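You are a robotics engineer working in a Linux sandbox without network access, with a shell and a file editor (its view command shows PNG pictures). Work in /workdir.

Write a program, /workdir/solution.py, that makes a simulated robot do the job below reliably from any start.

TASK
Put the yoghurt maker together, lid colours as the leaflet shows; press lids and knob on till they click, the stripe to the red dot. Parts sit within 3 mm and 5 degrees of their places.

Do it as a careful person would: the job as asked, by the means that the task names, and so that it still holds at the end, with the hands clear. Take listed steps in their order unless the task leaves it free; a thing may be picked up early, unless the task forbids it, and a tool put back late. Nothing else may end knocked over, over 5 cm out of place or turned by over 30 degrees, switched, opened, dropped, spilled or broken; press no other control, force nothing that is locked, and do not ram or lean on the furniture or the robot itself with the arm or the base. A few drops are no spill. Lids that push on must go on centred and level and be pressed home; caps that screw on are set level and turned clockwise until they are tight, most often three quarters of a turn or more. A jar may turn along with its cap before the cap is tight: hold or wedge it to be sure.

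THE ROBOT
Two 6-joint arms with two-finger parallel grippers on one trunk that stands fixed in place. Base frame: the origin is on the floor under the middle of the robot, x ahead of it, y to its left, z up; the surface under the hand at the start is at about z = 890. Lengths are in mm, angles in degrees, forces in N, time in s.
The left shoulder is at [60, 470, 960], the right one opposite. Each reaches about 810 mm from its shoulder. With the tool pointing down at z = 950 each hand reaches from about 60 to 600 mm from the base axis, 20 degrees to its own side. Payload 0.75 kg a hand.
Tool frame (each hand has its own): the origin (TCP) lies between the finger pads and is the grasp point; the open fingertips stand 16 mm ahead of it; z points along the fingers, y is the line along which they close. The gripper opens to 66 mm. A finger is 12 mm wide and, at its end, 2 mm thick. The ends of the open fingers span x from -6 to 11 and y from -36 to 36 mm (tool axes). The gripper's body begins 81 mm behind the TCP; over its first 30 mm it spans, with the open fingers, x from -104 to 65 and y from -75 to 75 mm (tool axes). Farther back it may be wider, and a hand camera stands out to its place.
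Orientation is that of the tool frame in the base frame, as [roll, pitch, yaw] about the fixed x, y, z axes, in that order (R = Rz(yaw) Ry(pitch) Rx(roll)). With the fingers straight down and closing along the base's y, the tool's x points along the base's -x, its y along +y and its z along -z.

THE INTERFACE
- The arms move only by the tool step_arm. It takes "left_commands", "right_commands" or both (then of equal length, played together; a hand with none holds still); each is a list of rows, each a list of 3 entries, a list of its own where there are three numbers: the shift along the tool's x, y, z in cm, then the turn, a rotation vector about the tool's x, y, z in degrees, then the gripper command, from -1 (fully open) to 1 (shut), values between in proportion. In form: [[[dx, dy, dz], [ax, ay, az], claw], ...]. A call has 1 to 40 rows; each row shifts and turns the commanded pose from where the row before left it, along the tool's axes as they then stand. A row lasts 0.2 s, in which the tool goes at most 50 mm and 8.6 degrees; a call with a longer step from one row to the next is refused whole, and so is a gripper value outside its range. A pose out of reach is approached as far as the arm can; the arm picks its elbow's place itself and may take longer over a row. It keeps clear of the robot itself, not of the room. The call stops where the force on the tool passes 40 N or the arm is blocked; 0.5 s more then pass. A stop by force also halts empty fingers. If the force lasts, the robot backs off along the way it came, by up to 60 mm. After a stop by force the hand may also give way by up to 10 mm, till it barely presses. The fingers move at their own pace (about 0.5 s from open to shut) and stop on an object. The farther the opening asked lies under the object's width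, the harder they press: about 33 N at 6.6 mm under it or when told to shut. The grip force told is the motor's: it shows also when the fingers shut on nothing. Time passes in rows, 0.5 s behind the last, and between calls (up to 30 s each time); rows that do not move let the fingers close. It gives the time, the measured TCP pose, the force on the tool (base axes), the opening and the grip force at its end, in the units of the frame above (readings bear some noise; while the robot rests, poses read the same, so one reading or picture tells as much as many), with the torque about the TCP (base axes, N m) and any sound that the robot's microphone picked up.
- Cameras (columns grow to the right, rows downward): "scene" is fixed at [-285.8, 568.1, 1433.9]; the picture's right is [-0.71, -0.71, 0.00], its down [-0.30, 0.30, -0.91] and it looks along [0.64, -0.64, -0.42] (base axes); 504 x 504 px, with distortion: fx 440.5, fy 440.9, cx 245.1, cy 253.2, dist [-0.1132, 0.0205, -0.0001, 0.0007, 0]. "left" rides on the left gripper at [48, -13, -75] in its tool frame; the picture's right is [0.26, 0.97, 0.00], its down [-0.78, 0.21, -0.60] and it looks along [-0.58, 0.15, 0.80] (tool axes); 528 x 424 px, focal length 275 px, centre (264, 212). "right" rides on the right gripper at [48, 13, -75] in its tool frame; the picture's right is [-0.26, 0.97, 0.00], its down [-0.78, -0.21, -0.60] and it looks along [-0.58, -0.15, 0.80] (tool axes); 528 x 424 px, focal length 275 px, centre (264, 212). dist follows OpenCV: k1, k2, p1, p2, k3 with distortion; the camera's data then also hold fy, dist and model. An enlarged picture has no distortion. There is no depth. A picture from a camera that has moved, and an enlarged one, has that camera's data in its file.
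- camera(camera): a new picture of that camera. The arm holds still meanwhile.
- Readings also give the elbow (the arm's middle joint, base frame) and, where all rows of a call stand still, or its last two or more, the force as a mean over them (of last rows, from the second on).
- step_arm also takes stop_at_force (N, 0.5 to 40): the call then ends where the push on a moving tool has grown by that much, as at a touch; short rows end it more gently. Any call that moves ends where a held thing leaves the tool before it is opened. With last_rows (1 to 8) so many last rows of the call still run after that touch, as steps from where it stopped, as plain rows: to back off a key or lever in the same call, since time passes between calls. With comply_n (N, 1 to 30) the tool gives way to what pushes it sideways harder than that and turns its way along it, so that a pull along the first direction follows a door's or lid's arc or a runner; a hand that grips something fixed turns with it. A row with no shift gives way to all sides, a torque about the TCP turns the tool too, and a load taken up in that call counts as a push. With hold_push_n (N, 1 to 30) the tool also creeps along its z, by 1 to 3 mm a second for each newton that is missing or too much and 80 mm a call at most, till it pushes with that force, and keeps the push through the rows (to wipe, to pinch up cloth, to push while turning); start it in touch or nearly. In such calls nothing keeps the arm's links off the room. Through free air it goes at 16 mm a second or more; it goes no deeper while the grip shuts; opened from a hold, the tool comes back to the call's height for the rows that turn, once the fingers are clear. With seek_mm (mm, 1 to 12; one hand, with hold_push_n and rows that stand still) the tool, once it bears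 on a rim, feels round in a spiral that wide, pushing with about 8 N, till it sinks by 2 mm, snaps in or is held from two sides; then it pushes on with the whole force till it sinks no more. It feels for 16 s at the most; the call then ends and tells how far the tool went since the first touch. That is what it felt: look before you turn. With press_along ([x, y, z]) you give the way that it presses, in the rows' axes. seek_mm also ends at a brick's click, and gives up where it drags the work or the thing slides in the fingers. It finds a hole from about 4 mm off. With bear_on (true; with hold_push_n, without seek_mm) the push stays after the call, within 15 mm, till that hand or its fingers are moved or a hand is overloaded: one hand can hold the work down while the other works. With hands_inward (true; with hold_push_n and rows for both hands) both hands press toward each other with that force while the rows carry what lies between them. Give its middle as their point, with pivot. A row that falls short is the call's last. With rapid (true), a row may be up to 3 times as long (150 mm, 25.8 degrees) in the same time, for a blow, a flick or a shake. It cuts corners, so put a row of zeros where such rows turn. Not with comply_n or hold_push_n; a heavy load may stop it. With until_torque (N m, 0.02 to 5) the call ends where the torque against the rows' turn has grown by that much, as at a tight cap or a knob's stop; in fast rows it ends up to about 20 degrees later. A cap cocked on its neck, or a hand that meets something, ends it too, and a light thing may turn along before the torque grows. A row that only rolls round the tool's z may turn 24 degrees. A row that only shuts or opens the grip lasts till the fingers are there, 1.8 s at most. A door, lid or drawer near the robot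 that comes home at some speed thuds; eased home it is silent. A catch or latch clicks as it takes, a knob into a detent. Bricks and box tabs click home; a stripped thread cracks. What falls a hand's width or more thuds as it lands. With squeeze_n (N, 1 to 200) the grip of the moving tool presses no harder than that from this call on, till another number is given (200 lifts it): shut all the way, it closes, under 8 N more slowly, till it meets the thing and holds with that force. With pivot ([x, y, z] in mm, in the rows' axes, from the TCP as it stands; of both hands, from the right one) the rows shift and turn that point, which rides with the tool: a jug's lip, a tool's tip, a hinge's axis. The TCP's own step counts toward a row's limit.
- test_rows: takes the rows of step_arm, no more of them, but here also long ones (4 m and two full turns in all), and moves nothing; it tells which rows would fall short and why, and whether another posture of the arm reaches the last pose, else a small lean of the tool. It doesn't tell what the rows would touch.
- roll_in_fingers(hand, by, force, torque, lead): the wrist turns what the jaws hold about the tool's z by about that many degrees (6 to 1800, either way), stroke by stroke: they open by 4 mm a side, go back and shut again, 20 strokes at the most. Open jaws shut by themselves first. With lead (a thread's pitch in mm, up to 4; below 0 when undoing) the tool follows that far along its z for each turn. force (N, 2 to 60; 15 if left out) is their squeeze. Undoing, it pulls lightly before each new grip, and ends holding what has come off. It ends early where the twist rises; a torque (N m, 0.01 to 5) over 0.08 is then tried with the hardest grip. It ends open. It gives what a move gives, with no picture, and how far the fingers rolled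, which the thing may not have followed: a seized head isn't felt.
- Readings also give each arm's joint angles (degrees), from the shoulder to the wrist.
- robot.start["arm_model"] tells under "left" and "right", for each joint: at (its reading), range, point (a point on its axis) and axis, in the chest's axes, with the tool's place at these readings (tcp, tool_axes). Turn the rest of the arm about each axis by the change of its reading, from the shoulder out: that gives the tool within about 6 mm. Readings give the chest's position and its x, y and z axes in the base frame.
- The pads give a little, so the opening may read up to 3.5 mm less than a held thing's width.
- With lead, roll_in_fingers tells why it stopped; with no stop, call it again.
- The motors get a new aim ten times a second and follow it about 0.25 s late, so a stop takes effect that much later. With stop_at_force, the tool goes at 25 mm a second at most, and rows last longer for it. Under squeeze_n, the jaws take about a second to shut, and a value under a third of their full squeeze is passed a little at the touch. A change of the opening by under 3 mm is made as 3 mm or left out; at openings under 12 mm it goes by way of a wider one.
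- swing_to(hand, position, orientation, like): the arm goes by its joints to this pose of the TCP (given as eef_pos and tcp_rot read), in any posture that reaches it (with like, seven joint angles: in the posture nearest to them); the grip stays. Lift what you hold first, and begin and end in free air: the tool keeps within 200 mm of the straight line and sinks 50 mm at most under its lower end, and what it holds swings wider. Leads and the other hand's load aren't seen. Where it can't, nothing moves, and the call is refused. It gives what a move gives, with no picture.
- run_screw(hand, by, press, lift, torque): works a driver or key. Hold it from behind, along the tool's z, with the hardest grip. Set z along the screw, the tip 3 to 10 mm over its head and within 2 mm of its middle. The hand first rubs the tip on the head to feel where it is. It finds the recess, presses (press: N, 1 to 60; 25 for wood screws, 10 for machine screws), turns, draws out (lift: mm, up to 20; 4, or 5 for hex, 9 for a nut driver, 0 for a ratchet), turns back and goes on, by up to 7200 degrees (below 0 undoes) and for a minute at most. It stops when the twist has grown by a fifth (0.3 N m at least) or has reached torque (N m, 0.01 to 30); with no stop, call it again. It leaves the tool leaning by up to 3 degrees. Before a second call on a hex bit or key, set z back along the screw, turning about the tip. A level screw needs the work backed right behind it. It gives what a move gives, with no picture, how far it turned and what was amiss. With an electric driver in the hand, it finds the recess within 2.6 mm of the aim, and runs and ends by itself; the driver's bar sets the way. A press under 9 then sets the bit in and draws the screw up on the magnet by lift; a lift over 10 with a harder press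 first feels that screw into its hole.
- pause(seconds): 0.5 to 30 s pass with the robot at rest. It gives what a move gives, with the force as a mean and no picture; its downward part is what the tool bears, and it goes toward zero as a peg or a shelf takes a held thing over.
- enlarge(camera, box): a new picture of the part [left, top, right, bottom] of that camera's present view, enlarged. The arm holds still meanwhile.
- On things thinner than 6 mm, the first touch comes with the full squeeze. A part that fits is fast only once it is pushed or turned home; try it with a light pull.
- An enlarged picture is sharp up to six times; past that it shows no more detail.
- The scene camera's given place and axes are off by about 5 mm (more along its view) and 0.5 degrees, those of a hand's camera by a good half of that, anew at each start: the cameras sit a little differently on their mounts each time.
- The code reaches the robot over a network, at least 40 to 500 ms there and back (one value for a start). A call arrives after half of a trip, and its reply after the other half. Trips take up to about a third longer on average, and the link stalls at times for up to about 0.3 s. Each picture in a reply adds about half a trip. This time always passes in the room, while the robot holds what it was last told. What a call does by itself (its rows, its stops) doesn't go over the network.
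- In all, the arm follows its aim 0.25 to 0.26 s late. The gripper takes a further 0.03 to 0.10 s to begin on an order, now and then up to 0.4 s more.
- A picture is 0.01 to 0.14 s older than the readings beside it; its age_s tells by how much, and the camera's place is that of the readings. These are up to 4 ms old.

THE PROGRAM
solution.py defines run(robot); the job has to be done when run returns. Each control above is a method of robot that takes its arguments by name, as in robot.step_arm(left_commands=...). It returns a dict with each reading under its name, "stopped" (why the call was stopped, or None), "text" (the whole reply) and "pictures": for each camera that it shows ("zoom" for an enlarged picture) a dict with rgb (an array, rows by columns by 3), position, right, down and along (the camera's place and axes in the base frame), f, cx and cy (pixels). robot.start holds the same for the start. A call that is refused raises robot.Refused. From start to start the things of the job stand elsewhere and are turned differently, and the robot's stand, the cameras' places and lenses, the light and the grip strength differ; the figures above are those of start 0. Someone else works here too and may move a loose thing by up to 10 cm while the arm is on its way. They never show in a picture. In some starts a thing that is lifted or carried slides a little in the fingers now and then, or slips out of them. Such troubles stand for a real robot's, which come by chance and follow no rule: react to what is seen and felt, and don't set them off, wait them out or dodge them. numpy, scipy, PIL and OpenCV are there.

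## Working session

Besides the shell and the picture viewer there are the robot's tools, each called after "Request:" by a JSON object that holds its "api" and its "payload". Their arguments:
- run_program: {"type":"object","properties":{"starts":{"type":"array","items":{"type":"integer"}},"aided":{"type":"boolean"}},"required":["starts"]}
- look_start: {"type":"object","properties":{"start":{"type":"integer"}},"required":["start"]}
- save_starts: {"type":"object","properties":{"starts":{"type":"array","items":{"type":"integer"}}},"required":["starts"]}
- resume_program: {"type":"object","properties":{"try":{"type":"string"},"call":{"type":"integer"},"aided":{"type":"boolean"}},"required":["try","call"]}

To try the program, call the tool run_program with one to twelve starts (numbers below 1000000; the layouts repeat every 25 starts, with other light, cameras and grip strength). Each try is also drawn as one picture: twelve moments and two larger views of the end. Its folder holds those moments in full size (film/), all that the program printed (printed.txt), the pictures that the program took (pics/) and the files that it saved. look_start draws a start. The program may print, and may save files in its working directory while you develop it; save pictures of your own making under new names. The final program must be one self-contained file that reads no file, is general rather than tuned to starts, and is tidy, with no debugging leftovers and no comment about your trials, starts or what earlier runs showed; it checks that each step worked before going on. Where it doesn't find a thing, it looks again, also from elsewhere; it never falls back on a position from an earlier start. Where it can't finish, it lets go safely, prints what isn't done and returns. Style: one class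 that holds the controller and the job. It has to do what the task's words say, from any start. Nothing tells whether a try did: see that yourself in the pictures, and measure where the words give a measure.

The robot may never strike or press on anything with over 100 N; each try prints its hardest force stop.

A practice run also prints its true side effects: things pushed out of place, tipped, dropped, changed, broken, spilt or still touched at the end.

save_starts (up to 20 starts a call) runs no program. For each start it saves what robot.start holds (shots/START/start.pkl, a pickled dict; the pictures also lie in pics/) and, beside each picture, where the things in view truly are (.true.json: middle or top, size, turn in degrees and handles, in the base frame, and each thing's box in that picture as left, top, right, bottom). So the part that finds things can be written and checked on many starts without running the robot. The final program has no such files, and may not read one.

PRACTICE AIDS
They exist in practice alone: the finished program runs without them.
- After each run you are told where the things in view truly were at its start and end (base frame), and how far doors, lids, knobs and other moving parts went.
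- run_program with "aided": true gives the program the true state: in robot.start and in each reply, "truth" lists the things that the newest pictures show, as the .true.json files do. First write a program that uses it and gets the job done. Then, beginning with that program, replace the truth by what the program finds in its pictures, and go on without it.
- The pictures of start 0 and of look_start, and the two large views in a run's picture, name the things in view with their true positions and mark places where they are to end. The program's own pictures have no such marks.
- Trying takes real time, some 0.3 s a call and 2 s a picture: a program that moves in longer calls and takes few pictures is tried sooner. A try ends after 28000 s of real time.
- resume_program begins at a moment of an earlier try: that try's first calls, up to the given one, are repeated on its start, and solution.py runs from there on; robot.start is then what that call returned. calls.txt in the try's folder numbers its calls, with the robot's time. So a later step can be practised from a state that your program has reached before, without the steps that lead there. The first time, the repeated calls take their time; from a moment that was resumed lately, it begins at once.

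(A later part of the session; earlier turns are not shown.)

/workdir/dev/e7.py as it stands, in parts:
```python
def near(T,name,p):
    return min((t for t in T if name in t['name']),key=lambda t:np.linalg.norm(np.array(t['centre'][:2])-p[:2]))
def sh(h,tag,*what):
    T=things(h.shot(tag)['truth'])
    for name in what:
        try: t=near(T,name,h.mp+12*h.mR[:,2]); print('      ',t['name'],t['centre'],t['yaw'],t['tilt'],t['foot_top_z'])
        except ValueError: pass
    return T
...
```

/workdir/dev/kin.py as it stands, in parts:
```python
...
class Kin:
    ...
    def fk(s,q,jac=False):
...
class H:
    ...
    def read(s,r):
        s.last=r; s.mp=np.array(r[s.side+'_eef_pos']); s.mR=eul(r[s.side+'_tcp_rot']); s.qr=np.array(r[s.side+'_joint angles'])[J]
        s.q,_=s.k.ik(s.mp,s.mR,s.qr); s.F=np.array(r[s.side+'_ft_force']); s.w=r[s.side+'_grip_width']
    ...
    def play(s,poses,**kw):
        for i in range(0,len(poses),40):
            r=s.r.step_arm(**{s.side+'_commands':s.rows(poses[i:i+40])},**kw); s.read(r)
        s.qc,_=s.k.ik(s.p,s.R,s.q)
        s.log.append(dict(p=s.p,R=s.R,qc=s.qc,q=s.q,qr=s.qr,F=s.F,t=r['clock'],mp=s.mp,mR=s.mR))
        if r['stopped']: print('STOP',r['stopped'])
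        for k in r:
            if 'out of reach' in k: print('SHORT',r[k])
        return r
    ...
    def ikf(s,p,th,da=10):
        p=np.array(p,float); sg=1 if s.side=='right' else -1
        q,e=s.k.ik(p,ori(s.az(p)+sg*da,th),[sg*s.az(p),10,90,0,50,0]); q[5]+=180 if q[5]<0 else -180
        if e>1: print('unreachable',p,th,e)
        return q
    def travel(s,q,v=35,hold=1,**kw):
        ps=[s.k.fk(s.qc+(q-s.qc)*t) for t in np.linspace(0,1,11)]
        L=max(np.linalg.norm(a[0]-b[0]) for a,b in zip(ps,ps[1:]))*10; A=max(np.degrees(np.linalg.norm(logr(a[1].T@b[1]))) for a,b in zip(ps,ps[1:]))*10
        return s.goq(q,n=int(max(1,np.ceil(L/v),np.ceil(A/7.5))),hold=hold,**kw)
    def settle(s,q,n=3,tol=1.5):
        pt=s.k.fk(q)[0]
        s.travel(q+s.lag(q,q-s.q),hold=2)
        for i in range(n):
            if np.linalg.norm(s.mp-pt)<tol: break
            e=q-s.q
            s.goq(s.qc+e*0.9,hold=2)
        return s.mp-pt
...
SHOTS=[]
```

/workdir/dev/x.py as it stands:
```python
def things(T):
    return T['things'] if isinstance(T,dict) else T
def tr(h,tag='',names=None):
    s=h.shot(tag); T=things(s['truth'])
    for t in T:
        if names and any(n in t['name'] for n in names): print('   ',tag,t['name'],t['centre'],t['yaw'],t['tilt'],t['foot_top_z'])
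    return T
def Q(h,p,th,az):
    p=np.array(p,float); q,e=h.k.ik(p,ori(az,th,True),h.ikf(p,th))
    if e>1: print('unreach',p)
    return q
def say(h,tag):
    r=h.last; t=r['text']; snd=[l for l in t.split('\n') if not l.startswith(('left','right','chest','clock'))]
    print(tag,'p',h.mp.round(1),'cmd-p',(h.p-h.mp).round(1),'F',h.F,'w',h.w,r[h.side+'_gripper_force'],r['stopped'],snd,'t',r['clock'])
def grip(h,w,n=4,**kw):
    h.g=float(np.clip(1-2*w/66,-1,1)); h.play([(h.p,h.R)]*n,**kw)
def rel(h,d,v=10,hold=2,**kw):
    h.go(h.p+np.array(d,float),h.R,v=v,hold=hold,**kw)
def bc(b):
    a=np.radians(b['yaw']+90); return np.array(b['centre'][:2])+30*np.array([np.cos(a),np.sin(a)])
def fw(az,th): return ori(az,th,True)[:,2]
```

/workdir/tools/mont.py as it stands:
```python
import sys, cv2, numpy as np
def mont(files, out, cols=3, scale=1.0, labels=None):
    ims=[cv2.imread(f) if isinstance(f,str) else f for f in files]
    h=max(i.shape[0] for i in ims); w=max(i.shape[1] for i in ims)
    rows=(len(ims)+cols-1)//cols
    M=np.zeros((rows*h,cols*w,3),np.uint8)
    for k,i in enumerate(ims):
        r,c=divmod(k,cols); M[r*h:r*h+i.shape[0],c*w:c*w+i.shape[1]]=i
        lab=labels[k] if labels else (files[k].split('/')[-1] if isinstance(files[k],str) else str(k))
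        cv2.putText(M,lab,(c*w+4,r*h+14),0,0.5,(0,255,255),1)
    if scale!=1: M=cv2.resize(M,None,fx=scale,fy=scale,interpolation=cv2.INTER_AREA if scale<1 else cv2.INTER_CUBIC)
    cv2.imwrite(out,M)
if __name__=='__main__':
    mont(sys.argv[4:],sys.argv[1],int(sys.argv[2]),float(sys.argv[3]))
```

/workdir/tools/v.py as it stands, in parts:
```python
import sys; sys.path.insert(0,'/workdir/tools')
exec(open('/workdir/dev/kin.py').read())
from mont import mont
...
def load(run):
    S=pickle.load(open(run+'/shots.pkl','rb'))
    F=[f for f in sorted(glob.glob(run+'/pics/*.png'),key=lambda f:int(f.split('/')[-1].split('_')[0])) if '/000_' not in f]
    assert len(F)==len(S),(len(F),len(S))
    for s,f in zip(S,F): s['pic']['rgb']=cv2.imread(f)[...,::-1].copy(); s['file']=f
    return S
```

```bash
cd /workdir && head -52 runs/013_start0/printed.txt; ls runs/013_start0/pics/*right.png | wc -l;  python3 tools/mont.py view/a.png 4 0.8 $(ls runs/013_start0/pics/*right.png | sed -n '3,5p;7,8p;14,18p;21,23p;28p;33,35p')
```

```text
grip p [558.1 -71.9 940.1] cmd-p [-0.6  0.4 -5.3] F [ 1.  -0.3  7. ] w 55.5 33.1 None [] t 11.8
drag p [484.6 -72.9 939.8] cmd-p [-20.1  10.9  -5. ] F [26.9 11.7  8.9] w 55.0 31.8 None [] t 15.3
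relax p [483.  -73.3 939.7] cmd-p [-2.4  2.6 -4.9] F [-13.3 -11.4  -0.2] w 55.0 31.7 None [] t 16.9
open p [483.1 -73.4 939.7] cmd-p [-2.5  2.7 -4.9] F [ 1.5  1.9 -0.4] w 65.9 0.0 None [] t 19.0
up p [481.2 -72.4 981.6] cmd-p [-0.6  1.7 23.2] F [-0.7 -1.5 -8. ] w 65.9 0.1 None [] t 21.5
       yoghurt maker base [458.0, -66.0, 913.0] -89.0 0 [890.0, 936.0]
[487.99543085 -65.47642781]
jar hover p [ 457.8 -270.4  987.9] cmd-p [ 2.6 -1.1 -0.1] F [-12.1  -3.7  -4.3] w 65.9 0.0 None [] t 29.7
jar down p [ 460.3 -269.2  955.2] cmd-p [-1.9 -0.5 -5.4] F [ 2.5 -0.1  7. ] w 65.9 0.0 None [] t 31.5
       yoghurt jar [465.0, -265.0, 928.0] -90.0 0 [894.0, 962.0]
jar grip p [ 460.6 -268.5  954.5] cmd-p [-2.2 -1.2 -4.7] F [-0.3 -0.3  4.5] w 48.8 32.8 None [] t 33.5
       yoghurt jar [465.0, -264.0, 928.0] -90.0 0 [894.0, 962.0]
lift p [ 457.2 -269.5 1035.1] cmd-p [ 1.2 -0.2 14.7] F [ -1.   -0.1 -11.1] w 48.8 32.9 None [] t 36.3
       yoghurt jar [461.0, -266.0, 1009.0] -90.0 2 [973.0, 1044.0]
       yoghurt jar [489.0, -69.0, 1009.0] -73.0 0 [975.0, 1043.0]
well hover p [ 482.4  -71.1 1002.8] cmd-p [0.  2.4 3.4] F [-11.2  -9.1  -4.2] w 48.8 32.4 None [] t 44.6
       yoghurt jar [486.0, -65.0, 977.0] -73.0 0 [943.0, 1011.0]
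       yoghurt maker base [458.0, -66.0, 913.0] -89.0 0 [890.0, 936.0]
in p [ 483.5  -70.  1003.6] cmd-p [-1.1  1.3 -2.4] F [2.6 1.3 5.5] w 48.8 33.1 None [] t 46.4
       yoghurt jar [487.0, -64.0, 977.0] -73.0 0 [943.0, 1012.0]
in p [ 484.1  -69.9 1000.4] cmd-p [-1.7  1.2 -4.2] F [3.9 2.8 5.9] w 48.8 33.2 None [] t 48.2
       yoghurt jar [487.0, -64.0, 974.0] -73.0 1 [940.0, 1009.0]
in p [483.9 -70.  996. ] cmd-p [-1.5  1.3 -4.8] F [2.  3.1 6.6] w 48.8 32.9 None [] t 50.0
       yoghurt jar [487.0, -64.0, 970.0] -73.0 1 [936.0, 1005.0]
in p [484.5 -69.9 992.6] cmd-p [-2.1  1.2 -6.4] F [2.7 1.7 7.4] w 48.8 32.6 None [] t 51.8
       yoghurt jar [488.0, -64.0, 967.0] -73.0 1 [932.0, 1001.0]
in p [485.6 -69.5 992.3] cmd-p [ -3.2   0.8 -11.1] F [ 1.   0.2 10.1] w 48.8 32.6 None [] t 53.6
       yoghurt jar [489.0, -64.0, 967.0] -73.0 0 [932.0, 1001.0]
in p [485.7 -69.1 986.1] cmd-p [-3.3  0.4 -9.9] F [3.  2.5 9.5] w 49.0 33.2 None [] t 55.4
       yoghurt jar [489.0, -64.0, 960.0] -73.0 1 [926.0, 995.0]
open p [485.7 -69.  986. ] cmd-p [-3.3  0.3 -9.8] F [ 1.1  0.6 -0.3] w 59.8 0.0 None [] t 57.8
       yoghurt jar [489.0, -64.0, 960.0] -73.0 0 [926.0, 994.0]
       yoghurt maker base [458.0, -66.0, 913.0] -89.0 0 [890.0, 936.0]
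       yoghurt jar [489.0, -64.0, 960.0] -73.0 0 [926.0, 994.0]
       yoghurt maker base [458.0, -66.0, 913.0] -89.0 0 [890.0, 936.0]
lid hover p [ 379.8 -353.9  940.4] cmd-p [-2.6 -0.9 -8.2] F [ 2.7 -2.   8.6] w 65.9 0.2 None [] t 69.2
lid down p [ 379.  -353.7  910.1] cmd-p [-2.4 -0.7 -7.1] F [ 2.4 -1.1  8. ] w 65.9 0.0 None [] t 72.1
       black jar lid [385.0, -350.0, 900.0] -90.0 0 [894.0, 907.0]
lid grip p [ 378.6 -352.8  909.8] cmd-p [-2.  -1.6 -6.8] F [ 2.6 -1.7  5.6] w 50.1 32.9 None [] t 74.1
       black jar lid [384.0, -349.0, 900.0] -90.0 0 [894.0, 907.0]
lift p [ 374.8 -354.6 1036.5] cmd-p [1.8 0.2 6.5] F [ 0.3  1.  -9.3] w 50.1 33.6 None [] t 77.6
       black jar lid [381.0, -351.0, 1027.0] -90.0 2 [1020.0, 1035.0]
       black jar lid [488.0, -67.0, 1044.0] -67.0 0 [1037.0, 1050.0]
jar hover p [ 485.2  -69.8 1016.9] cmd-p [-2.3  1.7 -6.4] F [-1.6 -2.9  3.7] w 50.1 33.1 None [] t 83.9
       black jar lid [489.0, -63.0, 1008.0] -67.0 0 [1002.0, 1015.0]
       yoghurt jar [489.0, -64.0, 960.0] -73.0 0 [926.0, 994.0]
in p [ 485.4  -69.5 1013.7] cmd-p [-2.5  1.4 -7.2] F [3.5 2.2 6.4] w 50.1 32.2 None [] t 85.8
       black jar lid [489.0, -63.0, 1005.0] -66.0 0 [999.0, 1012.0]
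in p [ 484.7  -69.7 1008.6] cmd-p [-1.8  1.6 -6.1] F [3.9 2.5 6.1] w 50.1 32.8 None [] t 87.6
       black jar lid [489.0, -63.0, 1000.0] -66.0 0 [994.0, 1007.0]
in p [ 485.2  -69.3 1007.3] cmd-p [-2.3  1.2 -8.8] F [ 5.6  5.6 10.8] w 50.1 33.5 None [] t 89.4
       black jar lid [489.0, -63.0, 999.0] -66.0 0 [993.0, 1006.0]
36
```

View /workdir/view/a.png

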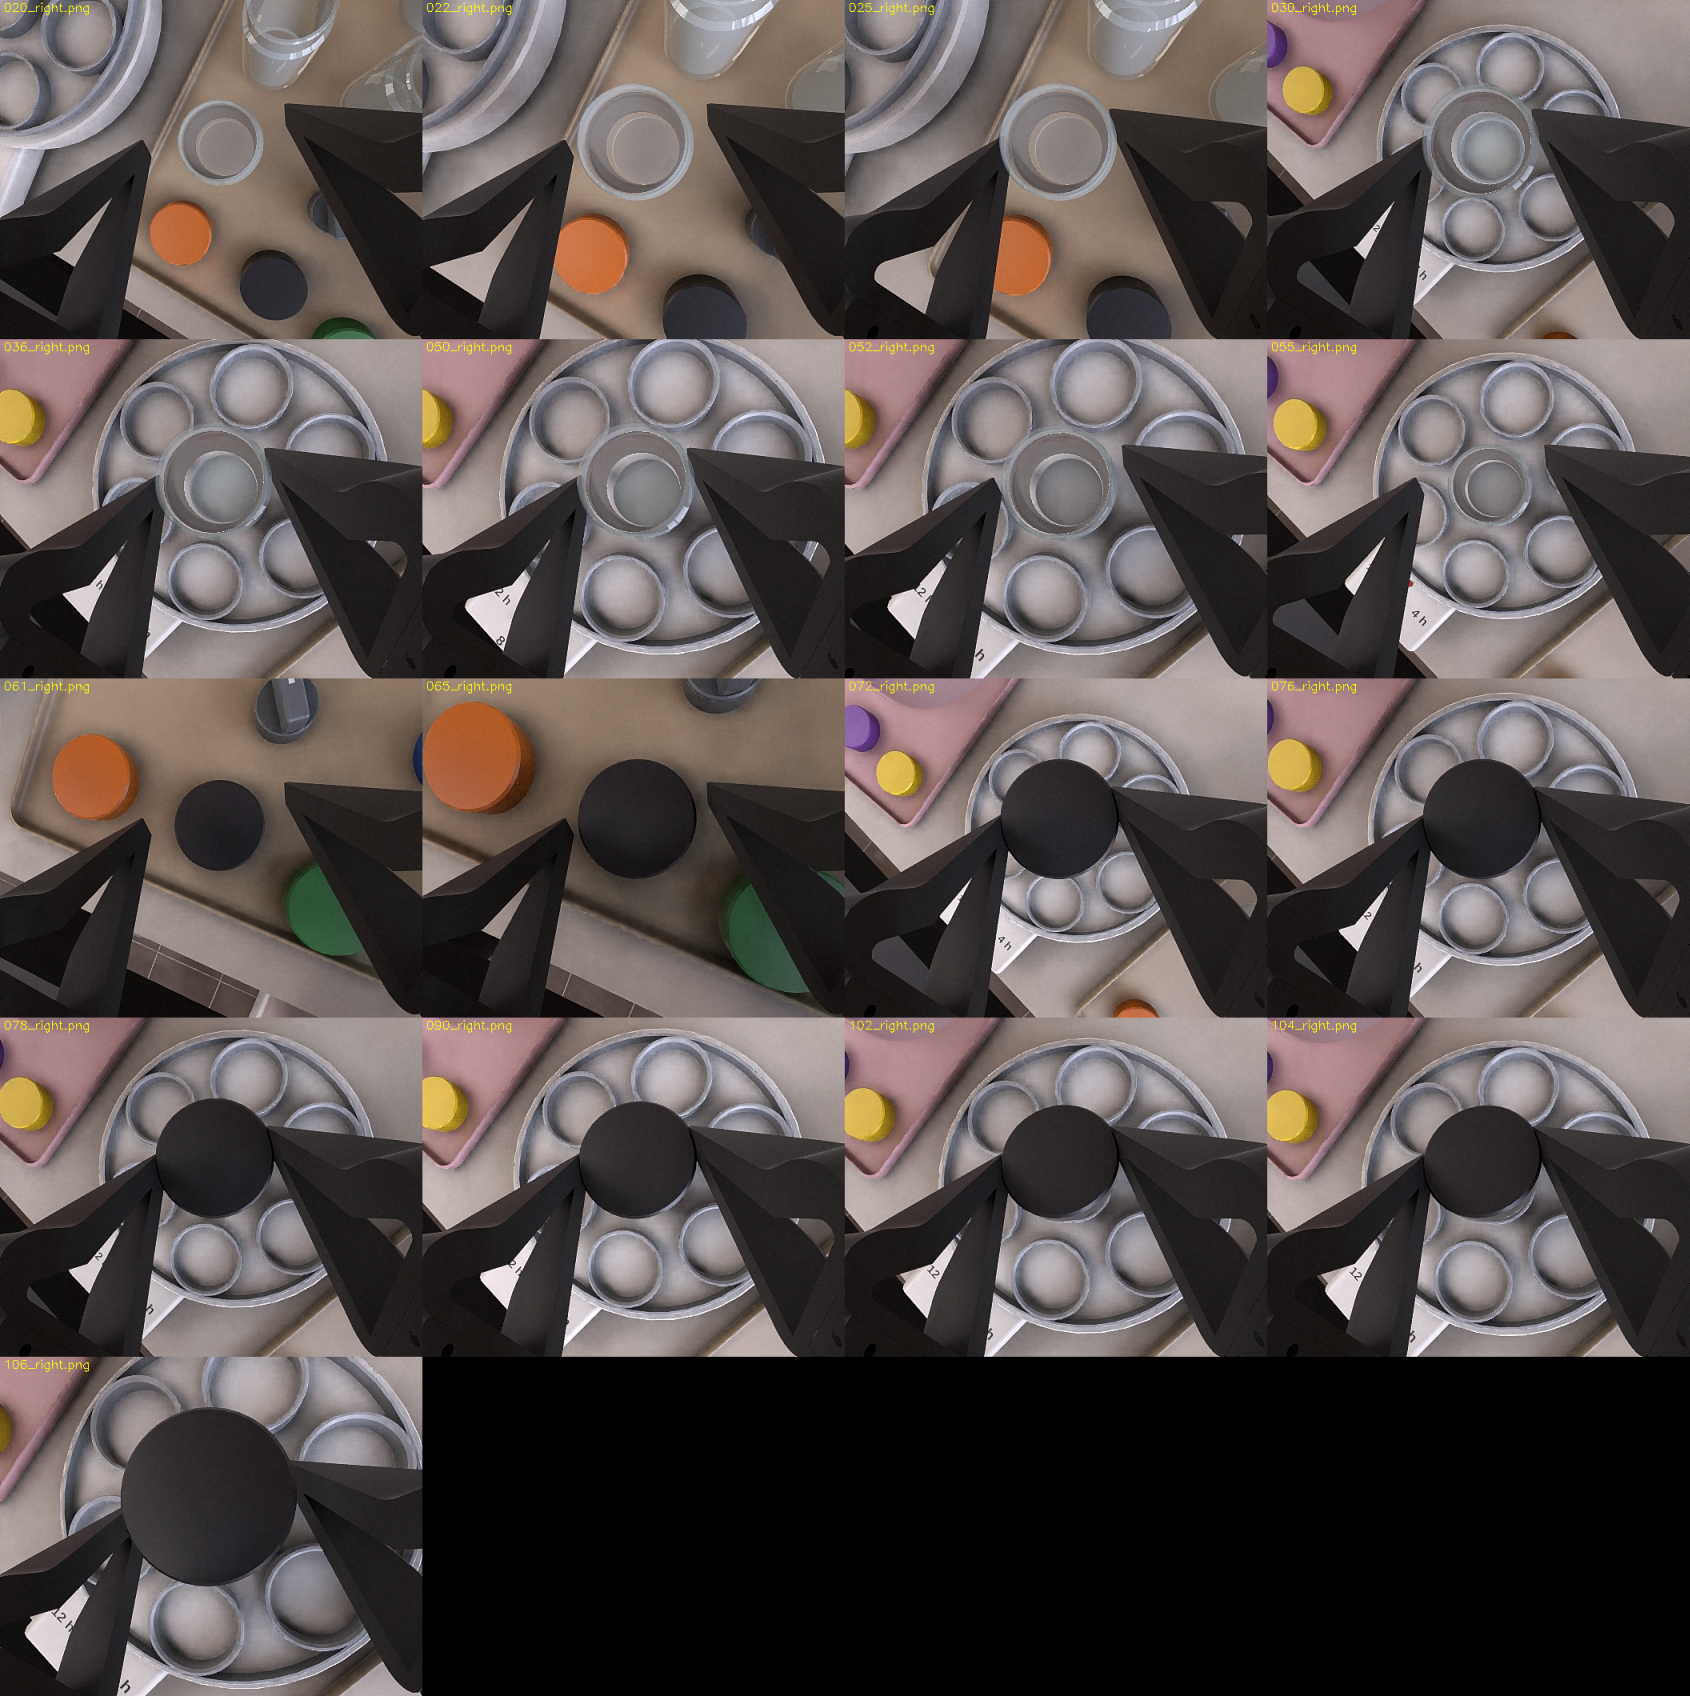

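```bash
cd /workdir && python3 - <<'EOF'
s=open('dev/kin.py').read()
s=s.replace("F=s.F,t=r['clock']","F=s.F,M=np.array(r[s.side+'_moment']),Fm=r.get(s.side+'_mean force'),t=r['clock']")
open('dev/kin.py','w').write(s)
s=open('dev/e7.py').read()
i=s.index('def run')
open('dev/x.py','a').write(s[:i])
EOF
cat > dev/e8.py <<'EOF'
def run(robot):
    T=things(robot.start['truth']); C=bc(T[0]); h=H(robot,'right')
    h.travel(h.ikf([380,-350,1120],25))
    az=56; th=35
    P=np.r_[C,929.]-14*fw(az,th)
    h.settle(Q(h,P+[0,0,30],th,az)); h.settle(Q(h,P,th,az),n=1); grip(h,0)
    D=np.array([470,-55])-C
    rel(h,np.r_[D,0],v=8); rel(h,np.r_[(h.mp-h.p)[:2]*0.8,0])
    grip(h,66); rel(h,[0,0,70]); T=sh(h,'up','base'); C=bc(T[0])
    J0=np.array([465,-265.]); az=h.az(J0)+12
    P=np.r_[J0,946.]-12*fw(az,th)
    h.travel(Q(h,P+[0,0,90],th,az)); h.settle(Q(h,P+[0,0,35],th,az)); h.settle(Q(h,P,th,az)); grip(h,0); rel(h,[0,0,100],v=15)
    az=h.az(C)+12; P=np.r_[C,946.+32]-12*fw(az,th)
    h.travel(Q(h,P+[0,0,50],th,az)); h.settle(Q(h,P+[0,0,18],th,az)); rel(h,[0,0,-30],v=4)
    grip(h,60); rel(h,[0,0,70]); T=sh(h,'up','yoghurt jar','base'); Jt=near(T,'yoghurt jar',C)
    L0=np.array([385,-350.]); az=h.az(L0)+12
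    P=np.r_[L0,900.]-12*fw(az,th); grip(h,66)
    h.travel(Q(h,P+[0,0,130],th,az)); h.settle(Q(h,P+[0,0,30],th,az)); h.settle(Q(h,P,th,az)); grip(h,0); rel(h,[0,0,140],v=15)
    C=np.array(Jt['centre'][:2]); az=h.az(C)+12
    P=np.r_[C,1020]-12*fw(az,th); h.travel(Q(h,P+[0,0,20],th,az))
    rad=np.array([np.cos(np.radians(az)),np.sin(np.radians(az))]); lat=np.array([-rad[1],rad[0]])
    for off in (0*rad,2*rad,-2*rad,2*lat,-2*lat,3.5*rad,-3.5*rad,3.5*lat,0*rad):
        print('--- offset',off.round(1))
        h.settle(Q(h,P,th,az)); T=sh(h,'hover'); l=near(T,'black',C); d=np.array(l['centre'])-h.mp
        h.settle(Q(h,np.r_[C+off,1002.]-d,th,az),tol=0.7); say(h,'set'); sh(h,'set','black','yoghurt jar')
        grip(h,64); T=sh(h,'open','black'); l=near(T,'black',C)
        if l['centre'][2]<980: break
        h.settle(Q(h,np.r_[l['centre'][:2],l['centre'][2]+1]-12*fw(az,th),th,az),n=1); 
        if off is not None: grip(h,0); say(h,'regrip'); rel(h,[0,0,50])
    h.settle(Q(h,np.r_[C,1002.]-d,th,az),tol=0.7); grip(h,64); sh(h,'open','black'); rel(h,[0,0,50]); grip(h,0)
    P=np.r_[C,1004]-15*fw(az,th); h.settle(Q(h,P,th,az)); say(h,'press'); sh(h,'press','black')
    for i in range(12):
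        rel(h,[0,0,-5],v=3); say(h,'press'); sh(h,'press','black')
    rel(h,[0,0,100]); grip(h,66); sh(h,'up','black','yoghurt jar','base')
    pickle.dump(SHOTS,open('shots.pkl','wb')); pickle.dump(h.log,open('log.pkl','wb'))
EOF
cat dev/kin.py dev/x.py dev/e8.py > solution.py
```

```text
(no output)
```

Request:
{"api": "run_program", "payload": {"starts": [0], "aided": true}}

```text
start 0: the program ran to its end; ended at 261 s after 193 calls; force stops 0; side effects: none; picture: runs/014_start0/film.png
truly, at the start (base frame, mm): yoghurt maker base middle [533.0, -65.0, 913.0], turned -89.0 degrees; yoghurt jar middle [625.0, -265.0, 928.0], turned -90.0 degrees; yoghurt jar middle [625.0, -350.0, 928.0], turned -90.0 degrees; yoghurt jar middle [637.0, -437.0, 928.0], turned -36.0 degrees; yoghurt jar middle [545.0, -265.0, 928.0], turned -90.0 degrees; yoghurt jar middle [545.0, -350.0, 928.0], turned -90.0 degrees; yoghurt jar middle [544.0, -460.0, 928.0], turned -179.0 degrees; yoghurt jar middle [465.0, -265.0, 928.0], turned -90.0 degrees; yoghurt maker cover middle [552.0, 242.0, 948.0], turned -85.0 degrees; red jar lid middle [374.0, 316.0, 900.0], turned -85.0 degrees; orange jar lid middle [385.0, -265.0, 900.0], turned -90.0 degrees; yellow jar lid middle [391.0, 136.0, 900.0], turned -85.0 degrees; green jar lid middle [366.0, -426.0, 900.0], turned 35.0 degrees; blue jar lid middle [468.0, -461.0, 900.0], turned 67.0 degrees; purple jar lid middle [392.0, 218.0, 900.0], turned -113.0 degrees; black jar lid middle [385.0, -350.0, 900.0], turned -90.0 degrees
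truly, at the end (base frame, mm): yoghurt maker base middle [381.0, -76.0, 913.0], turned -91.0 degrees; yoghurt jar middle [625.0, -265.0, 928.0], turned -90.0 degrees; yoghurt jar middle [625.0, -350.0, 928.0], turned -90.0 degrees; yoghurt jar middle [637.0, -437.0, 928.0], turned -36.0 degrees; yoghurt jar middle [545.0, -265.0, 928.0], turned -90.0 degrees; yoghurt jar middle [545.0, -350.0, 928.0], turned -90.0 degrees; yoghurt jar middle [544.0, -460.0, 928.0], turned -179.0 degrees; yoghurt jar middle [411.0, -76.0, 960.0], turned -61.0 degrees; yoghurt maker cover middle [552.0, 242.0, 948.0], turned -85.0 degrees; red jar lid middle [374.0, 316.0, 900.0], turned -85.0 degrees; orange jar lid middle [385.0, -265.0, 900.0], turned -90.0 degrees; yellow jar lid middle [391.0, 136.0, 900.0], turned -85.0 degrees; green jar lid middle [366.0, -426.0, 900.0], turned 35.0 degrees; blue jar lid middle [468.0, -461.0, 900.0], turned 67.0 degrees; purple jar lid middle [392.0, 218.0, 900.0], turned -113.0 degrees; black jar lid middle [411.0, -76.0, 991.0], turned -57.0 degrees
.9 5.9 5.1] w 50.1 33.0 None [] t 214.9
       black jar lid [411.0, -78.0, 992.0] -59.0 0 [985.0, 998.0]
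press p [ 406.6  -83.7 1016.2] cmd-p [-0.9 -3.5 14. ] F [ 9.8  9.5 -0.2] w 0.0 26.3 None [] t 233.6
       black jar lid [411.0, -78.0, 992.0] -59.0 0 [985.0, 998.0]
press p [ 406.9  -84.1 1014.6] cmd-p [-1.2 -3.1 10.6] F [12.2 11.9  3.8] w 0.0 25.9 None [] t 235.4
       black jar lid [411.0, -78.0, 992.0] -59.0 0 [985.0, 998.0]
press p [ 406.8  -84.1 1011.5] cmd-p [-1.1 -3.1  8.7] F [12.8 12.   4.7] w 0.0 25.7 None [] t 237.2
       black jar lid [411.0, -78.0, 992.0] -59.0 0 [985.0, 998.0]
press p [ 407.2  -83.7 1011.3] cmd-p [-1.5 -3.5  3.9] F [11.  11.1  7.9] w 0.0 25.9 None [] t 239.1
       black jar lid [411.0, -77.0, 992.0] -59.0 0 [985.0, 998.0]
press p [ 407.1  -83.9 1011.1] cmd-p [-1.4 -3.3 -0.9] F [10.4 10.7  9.5] w 0.0 26.0 None [] t 240.9
       black jar lid [411.0, -77.0, 992.0] -59.0 0 [985.0, 998.0]
press p [ 407.3  -83.8 1011. ] cmd-p [-1.6 -3.4 -5.8] F [ 7.9  9.5 11.5] w 0.0 25.6 None [] t 242.7
       black jar lid [411.0, -77.0, 992.0] -59.0 0 [985.0, 998.0]
press p [ 407.6  -83.5 1010.8] cmd-p [ -1.9  -3.7 -10.6] F [ 7.9  7.7 14.4] w 0.0 26.1 None [] t 244.5
       black jar lid [412.0, -77.0, 992.0] -59.0 0 [985.0, 998.0]
press p [ 408.1  -82.9 1010.8] cmd-p [ -2.4  -4.3 -15.6] F [ 6.   7.2 16.5] w 0.0 25.5 None [] t 246.3
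       black jar lid [412.0, -76.0, 992.0] -59.0 1 [985.0, 999.0]
press p [ 408.6  -82.4 1010.7] cmd-p [ -2.9  -4.8 -20.5] F [ 6.4  5.5 19.3] w 0.0 25.5 None [] t 248.1
       black jar lid [413.0, -75.0, 992.0] -59.0 1 [985.0, 999.0]
press p [ 408.7  -82.5 1009.9] cmd-p [ -3.   -4.7 -24.7] F [ 4.8  4.2 21.5] w 0.0 25.8 None [] t 249.9
       black jar lid [413.0, -75.0, 991.0] -59.0 1 [984.0, 999.0]
press p [ 409.   -82.1 1009.6] cmd-p [ -3.3  -5.1 -29.4] F [ 5.4  5.1 25.7] w 0.0 25.9 None ['heard: snap'] t 251.6
       black jar lid [413.0, -75.0, 991.0] -59.0 2 [984.0, 999.0]
press p [ 409.9  -81.2 1009.7] cmd-p [ -4.2  -6.  -34.5] F [ 2.   2.5 26.5] w 0.0 25.8 None [] t 253.4
       black jar lid [414.0, -74.0, 992.0] -59.0 3 [983.0, 1000.0]
press p [ 410.7  -80.5 1009.3] cmd-p [ -5.   -6.7 -39.1] F [ 4.1  3.9 29.7] w 0.0 25.3 None [] t 255.2
       black jar lid [414.0, -75.0, 991.0] -59.0 2 [983.0, 999.0]
       black jar lid [411.0, -76.0, 991.0] -57.0 0 [984.0, 997.0]
       yoghurt jar [411.0, -76.0, 960.0] -61.0 0 [926.0, 994.0]
       yoghurt maker base [381.0, -76.0, 913.0] -91.0 0 [890.0, 936.0]
```

```bash
cd /workdir && cat runs/014_start0/printed.txt | head -75
```

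```text
       yoghurt maker base [381.0, -76.0, 913.0] -91.0 0 [890.0, 936.0]
       yoghurt jar [412.0, -76.0, 960.0] -62.0 0 [926.0, 994.0]
       yoghurt maker base [381.0, -76.0, 913.0] -91.0 0 [890.0, 936.0]
--- offset [0. 0.]
set p [ 408.2  -83.  1010.7] cmd-p [ 3.6  0.5 -0.2] F [-12.3 -11.2  -5.5] w 50.1 33.1 None [] t 76.8
       black jar lid [412.0, -76.0, 1001.0] -62.0 0 [995.0, 1008.0]
       yoghurt jar [412.0, -76.0, 960.0] -62.0 0 [926.0, 994.0]
       black jar lid [412.0, -76.0, 992.0] -62.0 0 [985.0, 998.0]
regrip p [ 408.4  -82.7 1002.9] cmd-p [-0.6  0.6 -6.3] F [ 0.6 -0.9  4.9] w 49.9 32.6 None [] t 83.0
--- offset [1.  1.7]
set p [ 409.7  -80.2 1011.4] cmd-p [-0.  -0.7 -3.5] F [-1.6 -2.5  1.1] w 49.9 32.8 None [] t 92.4
       black jar lid [413.0, -74.0, 1001.0] -62.0 0 [994.0, 1007.0]
       yoghurt jar [411.0, -77.0, 960.0] -62.0 0 [926.0, 994.0]
       black jar lid [413.0, -73.0, 996.0] -61.0 20 [978.0, 1014.0]
regrip p [ 409.   -78.3 1005.9] cmd-p [-0.1  0.1 -6.3] F [1.3 0.  4.9] w 49.9 33.1 None [] t 99.0
--- offset [-1.  -1.7]
set p [ 408.1  -83.6 1011.3] cmd-p [ -3.9  -1.5 -17.6] F [ 4.2  3.  11.4] w 49.9 33.0 None [] t 109.4
       black jar lid [411.0, -77.0, 1002.0] -61.0 3 [994.0, 1010.0]
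       yoghurt jar [411.0, -74.0, 961.0] -61.0 4 [925.0, 998.0]
       black jar lid [411.0, -77.0, 992.0] -59.0 0 [985.0, 998.0]
regrip p [ 407.4  -84.1 1001.9] cmd-p [-1.5 -0.1 11.8] F [ 9.1  7.8 -0.3] w 50.1 33.1 None [] t 114.7
--- offset [-1.7  1. ]
set p [ 405.9  -83.7 1009.5] cmd-p [ 2.5  1.5 -1.3] F [-6.5 -7.1 -0.5] w 50.1 33.3 None [] t 123.8
       black jar lid [410.0, -77.0, 1000.0] -59.0 0 [993.0, 1007.0]
       yoghurt jar [411.0, -77.0, 960.0] -61.0 0 [926.0, 994.0]
       black jar lid [411.0, -77.0, 992.0] -60.0 0 [985.0, 998.0]
regrip p [ 406.8  -83.5 1002.9] cmd-p [ 0.7 -0.2 -6.2] F [-0.9  0.9  5.6] w 50.1 32.8 None [] t 129.8
--- offset [ 1.7 -1. ]
set p [ 410.4  -82.8 1011.7] cmd-p [ 0.2 -1.7 -3.6] F [-1.   0.1  2.8] w 50.1 33.1 None [] t 138.7
       black jar lid [414.0, -76.0, 1001.0] -59.0 0 [994.0, 1007.0]
       yoghurt jar [411.0, -77.0, 960.0] -61.0 0 [926.0, 994.0]
       black jar lid [411.0, -77.0, 992.0] -60.0 0 [985.0, 998.0]
regrip p [ 407.9  -83.1 1002.7] cmd-p [-1.6 -0.5  2.2] F [8.  6.5 4.9] w 49.9 33.3 None [] t 144.1
--- offset [1.7 3. ]
set p [ 410.1  -79.  1010.9] cmd-p [-4.8 -1.2 -2.2] F [8.4 5.6 4.4] w 49.9 33.1 None [] t 156.9
       black jar lid [413.0, -73.0, 1000.0] -59.0 2 [992.0, 1008.0]
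       yoghurt jar [410.0, -78.0, 960.0] -61.0 1 [926.0, 995.0]
       black jar lid [414.0, -72.0, 996.0] -57.0 20 [977.0, 1014.0]
regrip p [ 410.9  -78.1 1006.5] cmd-p [-0.8 -0.1 -5.9] F [3.3 3.6 7.8] w 50.1 33.6 None [] t 163.0
--- offset [-1.7 -3. ]
set p [ 407.2  -84.9 1012.7] cmd-p [ 0.7 -4.9 -0.9] F [3.5 6.  3.5] w 50.1 32.5 None [] t 173.4
       black jar lid [411.0, -78.0, 1002.0] -59.0 2 [994.0, 1010.0]
       yoghurt jar [412.0, -76.0, 961.0] -62.0 2 [926.0, 996.0]
       black jar lid [411.0, -76.0, 992.0] -58.0 0 [985.0, 998.0]
regrip p [ 407.4  -81.6 1002.1] cmd-p [-0.8 -0.3 -5.5] F [ 1.3 -1.6  6.9] w 50.1 32.9 None [] t 179.4
--- offset [-3.   1.7]
set p [ 405.4  -79.8 1010.4] cmd-p [ 1.7 -0.4 -0.4] F [-7.5 -6.9 -2.5] w 50.1 33.3 None [] t 191.0
       black jar lid [408.0, -74.0, 1001.0] -58.0 1 [994.0, 1008.0]
       yoghurt jar [410.0, -77.0, 960.0] -63.0 0 [926.0, 994.0]
       black jar lid [411.0, -77.0, 992.0] -59.0 0 [985.0, 998.0]
regrip p [ 407.8  -82.2 1003.4] cmd-p [ 0.8 -3.  -1. ] F [5.1 5.4 6.9] w 50.1 32.6 None [] t 198.4
--- offset [0. 0.]
set p [ 409.3  -82.2 1012.5] cmd-p [3.1 0.7 0.7] F [-12.  -11.5  -5.5] w 50.1 32.8 None [] t 208.8
       black jar lid [412.0, -76.0, 1001.0] -59.0 1 [994.0, 1008.0]
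       yoghurt jar [411.0, -77.0, 960.0] -64.0 0 [926.0, 994.0]
       black jar lid [411.0, -77.0, 992.0] -58.0 0 [985.0, 998.0]
regrip p [ 408.3  -83.2 1002.7] cmd-p [-2.  -0.4  3.4] F [7.9 5.9 5.1] w 50.1 33.0 None [] t 214.9
       black jar lid [411.0, -78.0, 992.0] -59.0 0 [985.0, 998.0]
press p [ 406.6  -83.7 1016.2] cmd-p [-0.9 -3.5 14. ] F [ 9.8  9.5 -0.2] w 0.0 26.3 None [] t 233.6
       black jar lid [411.0, -78.0, 992.0] -59.0 0 [985.0, 998.0]
press p [ 406.9  -84.1 1014.6] cmd-p [-1.2 -3.1 10.6] F [12.2 11.9  3.8] w 0.0 25.9 None [] t 235.4
       black jar lid [411.0, -78.0, 992.0] -59.0 0 [985.0, 998.0]
press p [ 406.8  -84.1 1011.5] cmd-p [-1.1 -3.1  8.7] F [12.8 12.   4.7] w 0.0 25.7 None [] t 237.2
       black jar lid [411.0, -78.0, 992.0] -59.0 0 [985.0, 998.0]
press p [ 407.2  -83.7 1011.3] cmd-p [-1.5 -3.5  3.9] F [11.  11.1  7.9] w 0.0 25.9 None [] t 239.1
       black jar lid [411.0, -77.0, 992.0] -59.0 0 [985.0, 998.0]
press p [ 407.1  -83.9 1011.1] cmd-p [-1.4 -3.3 -0.9] F [10.4 10.7  9.5] w 0.0 26.0 None [] t 240.9
       black jar lid [411.0, -77.0, 992.0] -59.0 0 [985.0, 998.0]
press p [ 407.3  -83.8 1011. ] cmd-p [-1.6 -3.4 -5.8] F [ 7.9  9.5 11.5] w 0.0 25.6 None [] t 242.7
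       black jar lid [411.0, -77.0, 992.0] -59.0 0 [985.0, 998.0]
press p [ 407.6  -83.5 1010.8] cmd-p [ -1.9  -3.7 -10.6] F [ 7.9  7.7 14.4] w 0.0 26.1 None [] t 244.5
       black jar lid [412.0, -77.0, 992.0] -59.0 0 [985.0, 998.0]
press p [ 408.1  -82.9 1010.8] cmd-p [ -2.4  -4.3 -15.6] F [ 6.   7.2 16.5] w 0.0 25.5 None [] t 246.3
       black jar lid [412.0, -76.0, 992.0] -59.0 1 [985.0, 999.0]
press p [ 408.6  -82.4 1010.7] cmd-p [ -2.9  -4.8 -20.5] F [ 6.4  5.5 19.3] w 0.0 25.5 None [] t 248.1
```

```bash
cd /workdir && cat > tools/t1.py <<'EOF'
exec(open('/workdir/tools/v.py').read())
st=pickle.load(open('shots/0/start.pkl','rb')); k=Kin(st,'right')
L=pickle.load(open(sys.argv[1]+'/log.pkl','rb'))
D=[];Tq=[]
for i,l in enumerate(L):
    p,R,Jm=k.fk(l['q'],True); F=np.array(l['Fm'] if l['Fm'] is not None else l['F'])
    tau=-Jm.T@np.r_[F/1000,l['M']]; d=l['qc']-l['q']; D.append(d);Tq.append(tau)
    if i<int(sys.argv[2]): print(i,'%.1f'%l['t'],l['mp'].round(1),(l['p']-l['mp']).round(1),'dq',d.round(2),'tau',tau.round(2))
D=np.array(D);Tq=np.array(Tq)
for j in range(6):
    dd,dt=np.diff(D[:,j]),np.diff(Tq[:,j]); m=np.abs(dd)>0.3*np.abs(dd).std()
    print(j,'Nm/deg',np.median(dt[m]/dd[m]))
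EOF
python3 tools/t1.py runs/014_start0 62
```

```text
0 5.0 [ 381.6 -348.9 1116.9] [-1.8 -1.   3.1] dq [-0.08 -0.82  0.36  0.02 -0.36  0.19] tau [ 0.32  0.51  4.27 -0.05  2.39  0.02]
1 8.6 [558.  -72.  971.7] [2.6 4.1 2.2] dq [ 0.15  0.77 -1.59 -0.02  0.27  0.15] tau [-0.87 -2.1  -6.1   0.33 -4.59  0.02]
2 9.9 [560.4 -70.1 971.5] [0.6 2.9 1.3] dq [ 0.03  0.46 -0.94  0.58  0.32 -0.22] tau [-0.66 -2.45 -6.63  0.3  -4.59 -0.  ]
3 11.2 [559.1 -68.2 971.8] [0.3 0.1 0.1] dq [-0.06  0.14 -0.27  0.19  0.24  0.01] tau [-0.7   0.12 -1.61  0.05 -1.25  0.06]
4 12.5 [558.7 -69.4 970.9] [ 0.1 -1.3 -0.2] dq [-0.06 -0.17  0.31 -0.17 -0.13  0.24] tau [-0.66  0.68 -0.18 -0.07 -0.21  0.04]
5 14.0 [559.8 -70.3 945.2] [ -2.2  -1.2 -10.4] dq [-0.05  0.35  1.12  0.46 -0.59 -0.69] tau [ 0.37  5.5   4.84 -0.44  1.72 -0.01]
6 15.3 [559.8 -69.5 944.1] [ -3.4  -2.9 -13.5] dq [ 0.02  0.48  1.15 -0.22 -0.05 -0.92] tau [ 0.93  8.26  8.53 -0.91  3.69 -0.17]
7 17.4 [551.6 -58.8 945.6] [  4.8 -13.6 -15. ] dq [-1.14  0.72  0.81 -0.6   0.47 -1.  ] tau [-2.24  5.96  5.7  -1.05  2.21 -0.06]
8 20.9 [487.  -70.9 947.2] [-23.6   8.  -16.6] dq [ 1.99  0.1   2.15  0.61  0.54 -0.11] tau [ 5.96  7.38 11.96  0.39  5.98 -0.06]
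9 22.4 [487.1 -70.7 947.2] [ -4.8   1.4 -16.6] dq [ 0.26  1.32  0.53  0.78 -0.04 -0.95] tau [ 0.71  4.53 -1.63  0.24 -1.88 -0.03]
10 25.2 [487.  -70.7 947.2] [ -4.7   1.4 -16.6] dq [ 0.29  1.32  0.53  0.6  -0.09 -0.79] tau [-0.23  0.15  0.27  0.02  0.17  0.06]
11 27.6 [481.9 -69.9 978. ] [ 0.4  0.6 22.6] dq [-0.07 -2.03 -0.17  0.44 -0.34 -0.13] tau [ 0.29 -5.17 -3.77  0.3  -0.79 -0.06]
12 30.2 [ 460.4 -266.2 1037.5] [-0.8 -3.1  8.3] dq [-0.29 -1.32  0.39 -0.04 -0.45 -0.11] tau [-0.24  0.4   5.22 -0.39  2.84  0.04]
13 31.8 [ 459.5 -268.2  989.9] [-0.2 -2.  -5.2] dq [-0.29  0.33  0.51  0.37 -0.38 -0.5 ] tau [-0.06  2.65  2.94 -0.14  0.65  0.06]
14 33.3 [ 458.5 -268.5  955.6] [ 0.2 -1.8 -5.8] dq [-0.3   0.57  0.37  0.6  -0.42 -0.84] tau [ 0.06  2.69  3.01 -0.14  0.7   0.04]
15 35.0 [ 459.5 -268.5  955.3] [-0.8 -1.8 -5.5] dq [-0.22  0.51  0.2   0.09  0.14 -0.37] tau [ 0.3   3.25  3.33 -0.29  1.18 -0.07]
16 37.5 [ 458.3 -269.7 1033.8] [ 0.4 -0.6 16. ] dq [-0.06 -1.53 -0.6  -0.12  0.    0.26] tau [-0.43 -4.16 -3.72  0.14 -0.67  0.01]
17 39.6 [ 405.4  -85.9 1036.2] [2.2 3.4 1.6] dq [-0.06  0.52 -0.84  0.58 -0.05 -0.36] tau [-0.04 -1.77 -6.04  0.36 -3.49 -0.  ]
18 41.2 [ 408.6  -83.  1004.8] [-1.4  0.1 -5.1] dq [-0.11  0.31  0.46  0.95 -0.21 -0.67] tau [ 0.38  2.59  2.71 -0.01  0.72  0.03]
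19 42.5 [ 406.9  -81.5 1004.9] [-0.6 -0.9 -4.3] dq [-0.18  0.2   0.45  0.66 -0.15 -0.4 ] tau [-0.2   2.05  1.96 -0.14  0.88  0.04]
20 43.8 [ 407.2  -82.3 1004. ] [-0.3 -1.  -2.6] dq [-0.25  0.07  0.37  0.8  -0.11 -0.67] tau [-0.52  1.21  0.5  -0.24  0.12 -0.03]
21 45.1 [ 406.7  -82.7 1003.5] [ 0.6 -0.8 -0.4] dq [-0.3  -0.07  0.29  0.83 -0.29 -0.66] tau [-0.53  0.6   0.22 -0.13 -0.29  0.  ]
22 47.8 [409.3 -81.9 986.1] [ -2.   -1.6 -13. ] dq [-0.15  0.94  0.74  0.86 -0.07 -1.16] tau [ 0.65  6.66  6.13 -0.39  1.71 -0.09]
23 50.3 [409.4 -81.9 986.1] [ -2.1  -1.6 -13. ] dq [-0.14  0.92  0.76  0.85 -0.08 -1.15] tau [-0.04  0.46  0.52 -0.05 -0.02 -0.01]
24 53.0 [ 407.7  -82.4 1024.8] [-0.4 -1.1 18.3] dq [-0.18 -1.75 -0.33  0.43  0.05 -0.3 ] tau [ 0.24 -4.57 -3.67  0.33 -0.71 -0.01]
25 55.0 [ 407.7  -82.3 1026.3] [-0.4 -1.2 16.8] dq [-0.16 -1.62 -0.28  0.35  0.06 -0.09] tau [ 0.4  -3.79 -2.37  0.24 -0.13 -0.02]
26 57.6 [ 379.  -350.7 1037.3] [ 0.2 -3.   2.5] dq [-0.72 -0.63  0.31  0.62 -0.33 -0.94] tau [ 0.13  0.44  4.61 -0.26  2.25  0.05]
27 59.5 [ 378.8 -353.7  942.2] [-0.8 -1.2 -7.6] dq [-0.16  0.9   0.72  0.95 -1.05 -1.39] tau [-0.19  2.01  2.63 -0.2   0.42  0.05]
28 60.8 [ 379.  -353.1  939.7] [-0.7 -1.8 -7.3] dq [-0.11  0.9   0.49 -0.01 -0.72 -0.05] tau [-0.27  2.15  2.97 -0.25  0.51  0.05]
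29 62.1 [ 379.4 -353.5  911. ] [-2.1 -1.2 -6.3] dq [-0.01  0.74  0.46  0.2  -0.42 -0.38] tau [ 0.5   2.13  2.8  -0.09  0.63  0.05]
30 63.8 [ 379.1 -353.7  910.5] [-1.8 -1.  -5.8] dq [-0.05  0.71  0.4   0.47 -0.37 -0.73] tau [ 0.38  1.81  2.32 -0.08  0.7   0.05]
31 67.0 [ 375.2 -354.1 1036.5] [ 2.1 -0.6  8.2] dq [-0.08 -0.61 -0.66 -0.23 -0.08  0.17] tau [-0.11 -2.92 -3.19  0.19 -0.34 -0.01]
32 69.9 [ 407.7  -85.6 1050.2] [ 0.9  3.6 -0.4] dq [ 0.12  0.63 -0.75  0.32  0.11 -0.11] tau [ 0.01 -2.39 -6.5   0.37 -3.4  -0.02]
33 71.2 [ 408.4  -83.  1029.2] [-0.4  1.3 -5.6] dq [-0.12  0.51  0.3   1.   -0.34 -0.86] tau [ 0.24  3.01  3.14 -0.09  0.83  0.03]
34 72.9 [ 407.2  -83.6 1010.9] [ 1.3 -0.1 -5.9] dq [-0.32  0.62  0.16  0.89 -0.25 -0.71] tau [-0.11  3.14  3.2  -0.21  0.84  0.  ]
35 74.2 [ 406.4  -82.8 1008.8] [ 3.2 -0.3 -3.5] dq [-0.5   0.63 -0.24  0.89 -0.04 -0.99] tau [-0.93  1.   -0.62 -0.11 -0.78  0.05]
36 75.5 [ 407.9  -83.9 1007.8] [ 3.5  0.6 -0.3] dq [-0.41  0.52 -0.59  0.7   0.09 -0.79] tau [-0.79 -0.57 -3.63  0.06 -2.31  0.01]
37 76.8 [ 408.2  -83.  1010.7] [ 3.6  0.5 -0.2] dq [-0.38  0.37 -0.31  0.63 -0.36 -0.74] tau [-0.98 -1.77 -5.78  0.11 -3.02 -0.04]
38 79.7 [ 408.4  -83.  1010.7] [ 3.4  0.5 -0.2] dq [-0.4   0.41 -0.4   0.71 -0.18 -0.8 ] tau [ 0.06  0.65  1.46 -0.08  0.48  0.  ]
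39 81.3 [ 408.5  -82.7 1003.2] [-0.7  0.6 -6.6] dq [ 0.06  0.47  0.5   0.33 -0.59 -0.31] tau [ 0.3   2.83  2.9  -0.11  0.82  0.02]
40 83.0 [ 408.4  -82.7 1002.9] [-0.6  0.6 -6.3] dq [ 0.03  0.43  0.54  0.41 -0.68 -0.38] tau [ 0.43  2.33  1.62 -0.03  0.16 -0.  ]
41 85.3 [ 407.9  -82.4 1031.2] [-0.1  0.3 15.4] dq [-0.   -1.39 -0.3   0.17 -0.33  0.01] tau [-0.12 -4.11 -3.8   0.22 -0.97 -0.01]
42 86.7 [ 407.8  -82.7 1029.2] [-1.2 -1.  11.6] dq [-0.08 -1.56  0.66  0.52 -0.99 -0.4 ] tau [ 0.56  0.17  5.19 -0.13  3.16  0.03]
43 88.4 [ 409.4  -81.7 1015. ] [ 0.1  0.4 -8. ] dq [-0.09  0.54  0.73  0.64 -0.92 -0.45] tau [ 0.04  2.81  3.14 -0.14  0.94  0.04]
44 89.7 [ 410.1  -81.5 1012.2] [-0.2  0.8 -6.8] dq [-0.12  0.46  0.67  0.99 -0.88 -0.74] tau [ 0.3   2.94  2.94 -0.06  0.75  0.04]
45 91.0 [ 409.7  -80.2 1011.4] [-0.1  0.  -5.1] dq [-0.12  0.37  0.39  0.58 -0.36 -0.48] tau [-0.01  3.03  3.61 -0.18  1.13  0.04]
46 92.4 [ 409.7  -80.2 1011.4] [-0.  -0.7 -3.5] dq [-0.12  0.28  0.12  0.25  0.1  -0.28] tau [-0.17  1.37  0.53 -0.11  0.2  -0.02]
47 94.4 [ 409.4  -80.5 1011. ] [ 0.3 -0.4 -3.1] dq [-0.14  0.26  0.16  0.38 -0.09 -0.39] tau [ 0.02  0.78  0.06 -0.08  0.06 -0.05]
48 96.1 [ 409.9  -80.2 1008.1] [-0.7  1.  -7.3] dq [ 0.07  0.56  0.52  0.37 -0.64 -0.04] tau [ 0.72  3.05  3.22 -0.08  0.92 -0.01]
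49 97.3 [ 408.6  -78.4 1006.9] [ 0.3  0.2 -7.3] dq [-0.09  0.6   0.44  0.46 -0.58 -0.28] tau [ 0.38  3.18  3.21 -0.04  0.88  0.06]
50 99.0 [ 409.   -78.3 1005.9] [-0.1  0.1 -6.3] dq [-0.1   0.5   0.38  0.57 -0.38 -0.35] tau [ 0.46  2.59  2.3  -0.11  0.48 -0.03]
51 101.1 [ 409.   -78.2 1035.1] [-0.1  0.  14.5] dq [-0.12 -1.16 -0.56  0.42  0.13 -0.07] tau [ 0.38 -3.99 -4.15  0.34 -1.23 -0.03]
52 102.5 [ 407.1  -80.8 1028.8] [ 0.1 -3.4 12. ] dq [-0.41 -1.73  0.82  0.69 -0.93 -0.55] tau [-0.05  0.16  5.21 -0.25  3.15  0.07]
53 103.8 [ 408.6  -82.8 1030.4] [-0.1 -2.5 11.3] dq [-0.45 -1.53  0.65  1.09 -0.8  -0.89] tau [ 0.37  0.24  5.41 -0.26  3.28  0.01]
54 105.5 [ 408.9  -82.8 1018. ] [ -1.5  -1.2 -12.8] dq [-0.16  0.91  0.68  0.7   0.05 -0.93] tau [ 0.24  4.99  5.42 -0.36  1.87 -0.02]
55 106.8 [ 408.4  -82.6 1017.8] [ -2.3  -2.1 -18.4] dq [-0.06  1.37  0.77  0.17  0.41 -0.3 ] tau [ 0.19  5.73  5.61 -0.41  2.37 -0.04]
56 108.2 [ 408.8  -84.2 1011.4] [ -3.5  -1.5 -17.7] dq [-0.06  1.27  0.87  0.76  0.36 -0.69] tau [ 0.79  5.34  4.14 -0.14  1.57 -0.01]
57 109.4 [ 408.1  -83.6 1011.3] [ -3.9  -1.5 -17.6] dq [ 0.01  1.2   0.93  0.59  0.32 -0.44] tau [ 0.62  6.15  6.28 -0.19  2.66  0.06]
58 111.4 [ 406.   -85.2 1000.9] [-1.8  0.1 -7.2] dq [-0.07  0.49  0.5   0.88 -0.14 -0.72] tau [ 0.57  2.86  3.15 -0.13  1.46 -0.02]
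59 113.0 [ 407.5  -83.9 1001.8] [-1.6 -0.3 11.9] dq [ 0.02 -1.53  0.47  0.51 -0.61 -0.34] tau [ 0.58  0.17  4.92 -0.12  2.82  0.04]
60 114.7 [ 407.4  -84.1 1001.9] [-1.5 -0.1 11.8] dq [ 0.05 -1.5   0.44  0.4  -0.64 -0.15] tau [ 0.83 -0.61  3.12 -0.06  2.05 -0.04]
61 116.8 [ 406.7  -83.8 1044.8] [-0.8 -0.4 18.9] dq [-0.15 -1.63 -0.55  0.63  0.06 -0.41] tau [ 0.26 -4.5  -3.73  0.26 -0.78 -0.03]
0 Nm/deg 1.4927992869928575
1 Nm/deg 2.644283595688564
2 Nm/deg 6.191218128599573
3 Nm/deg 0.08124403233855666
4 Nm/deg -0.9593231641787234
5 Nm/deg -0.01166395084315688
```

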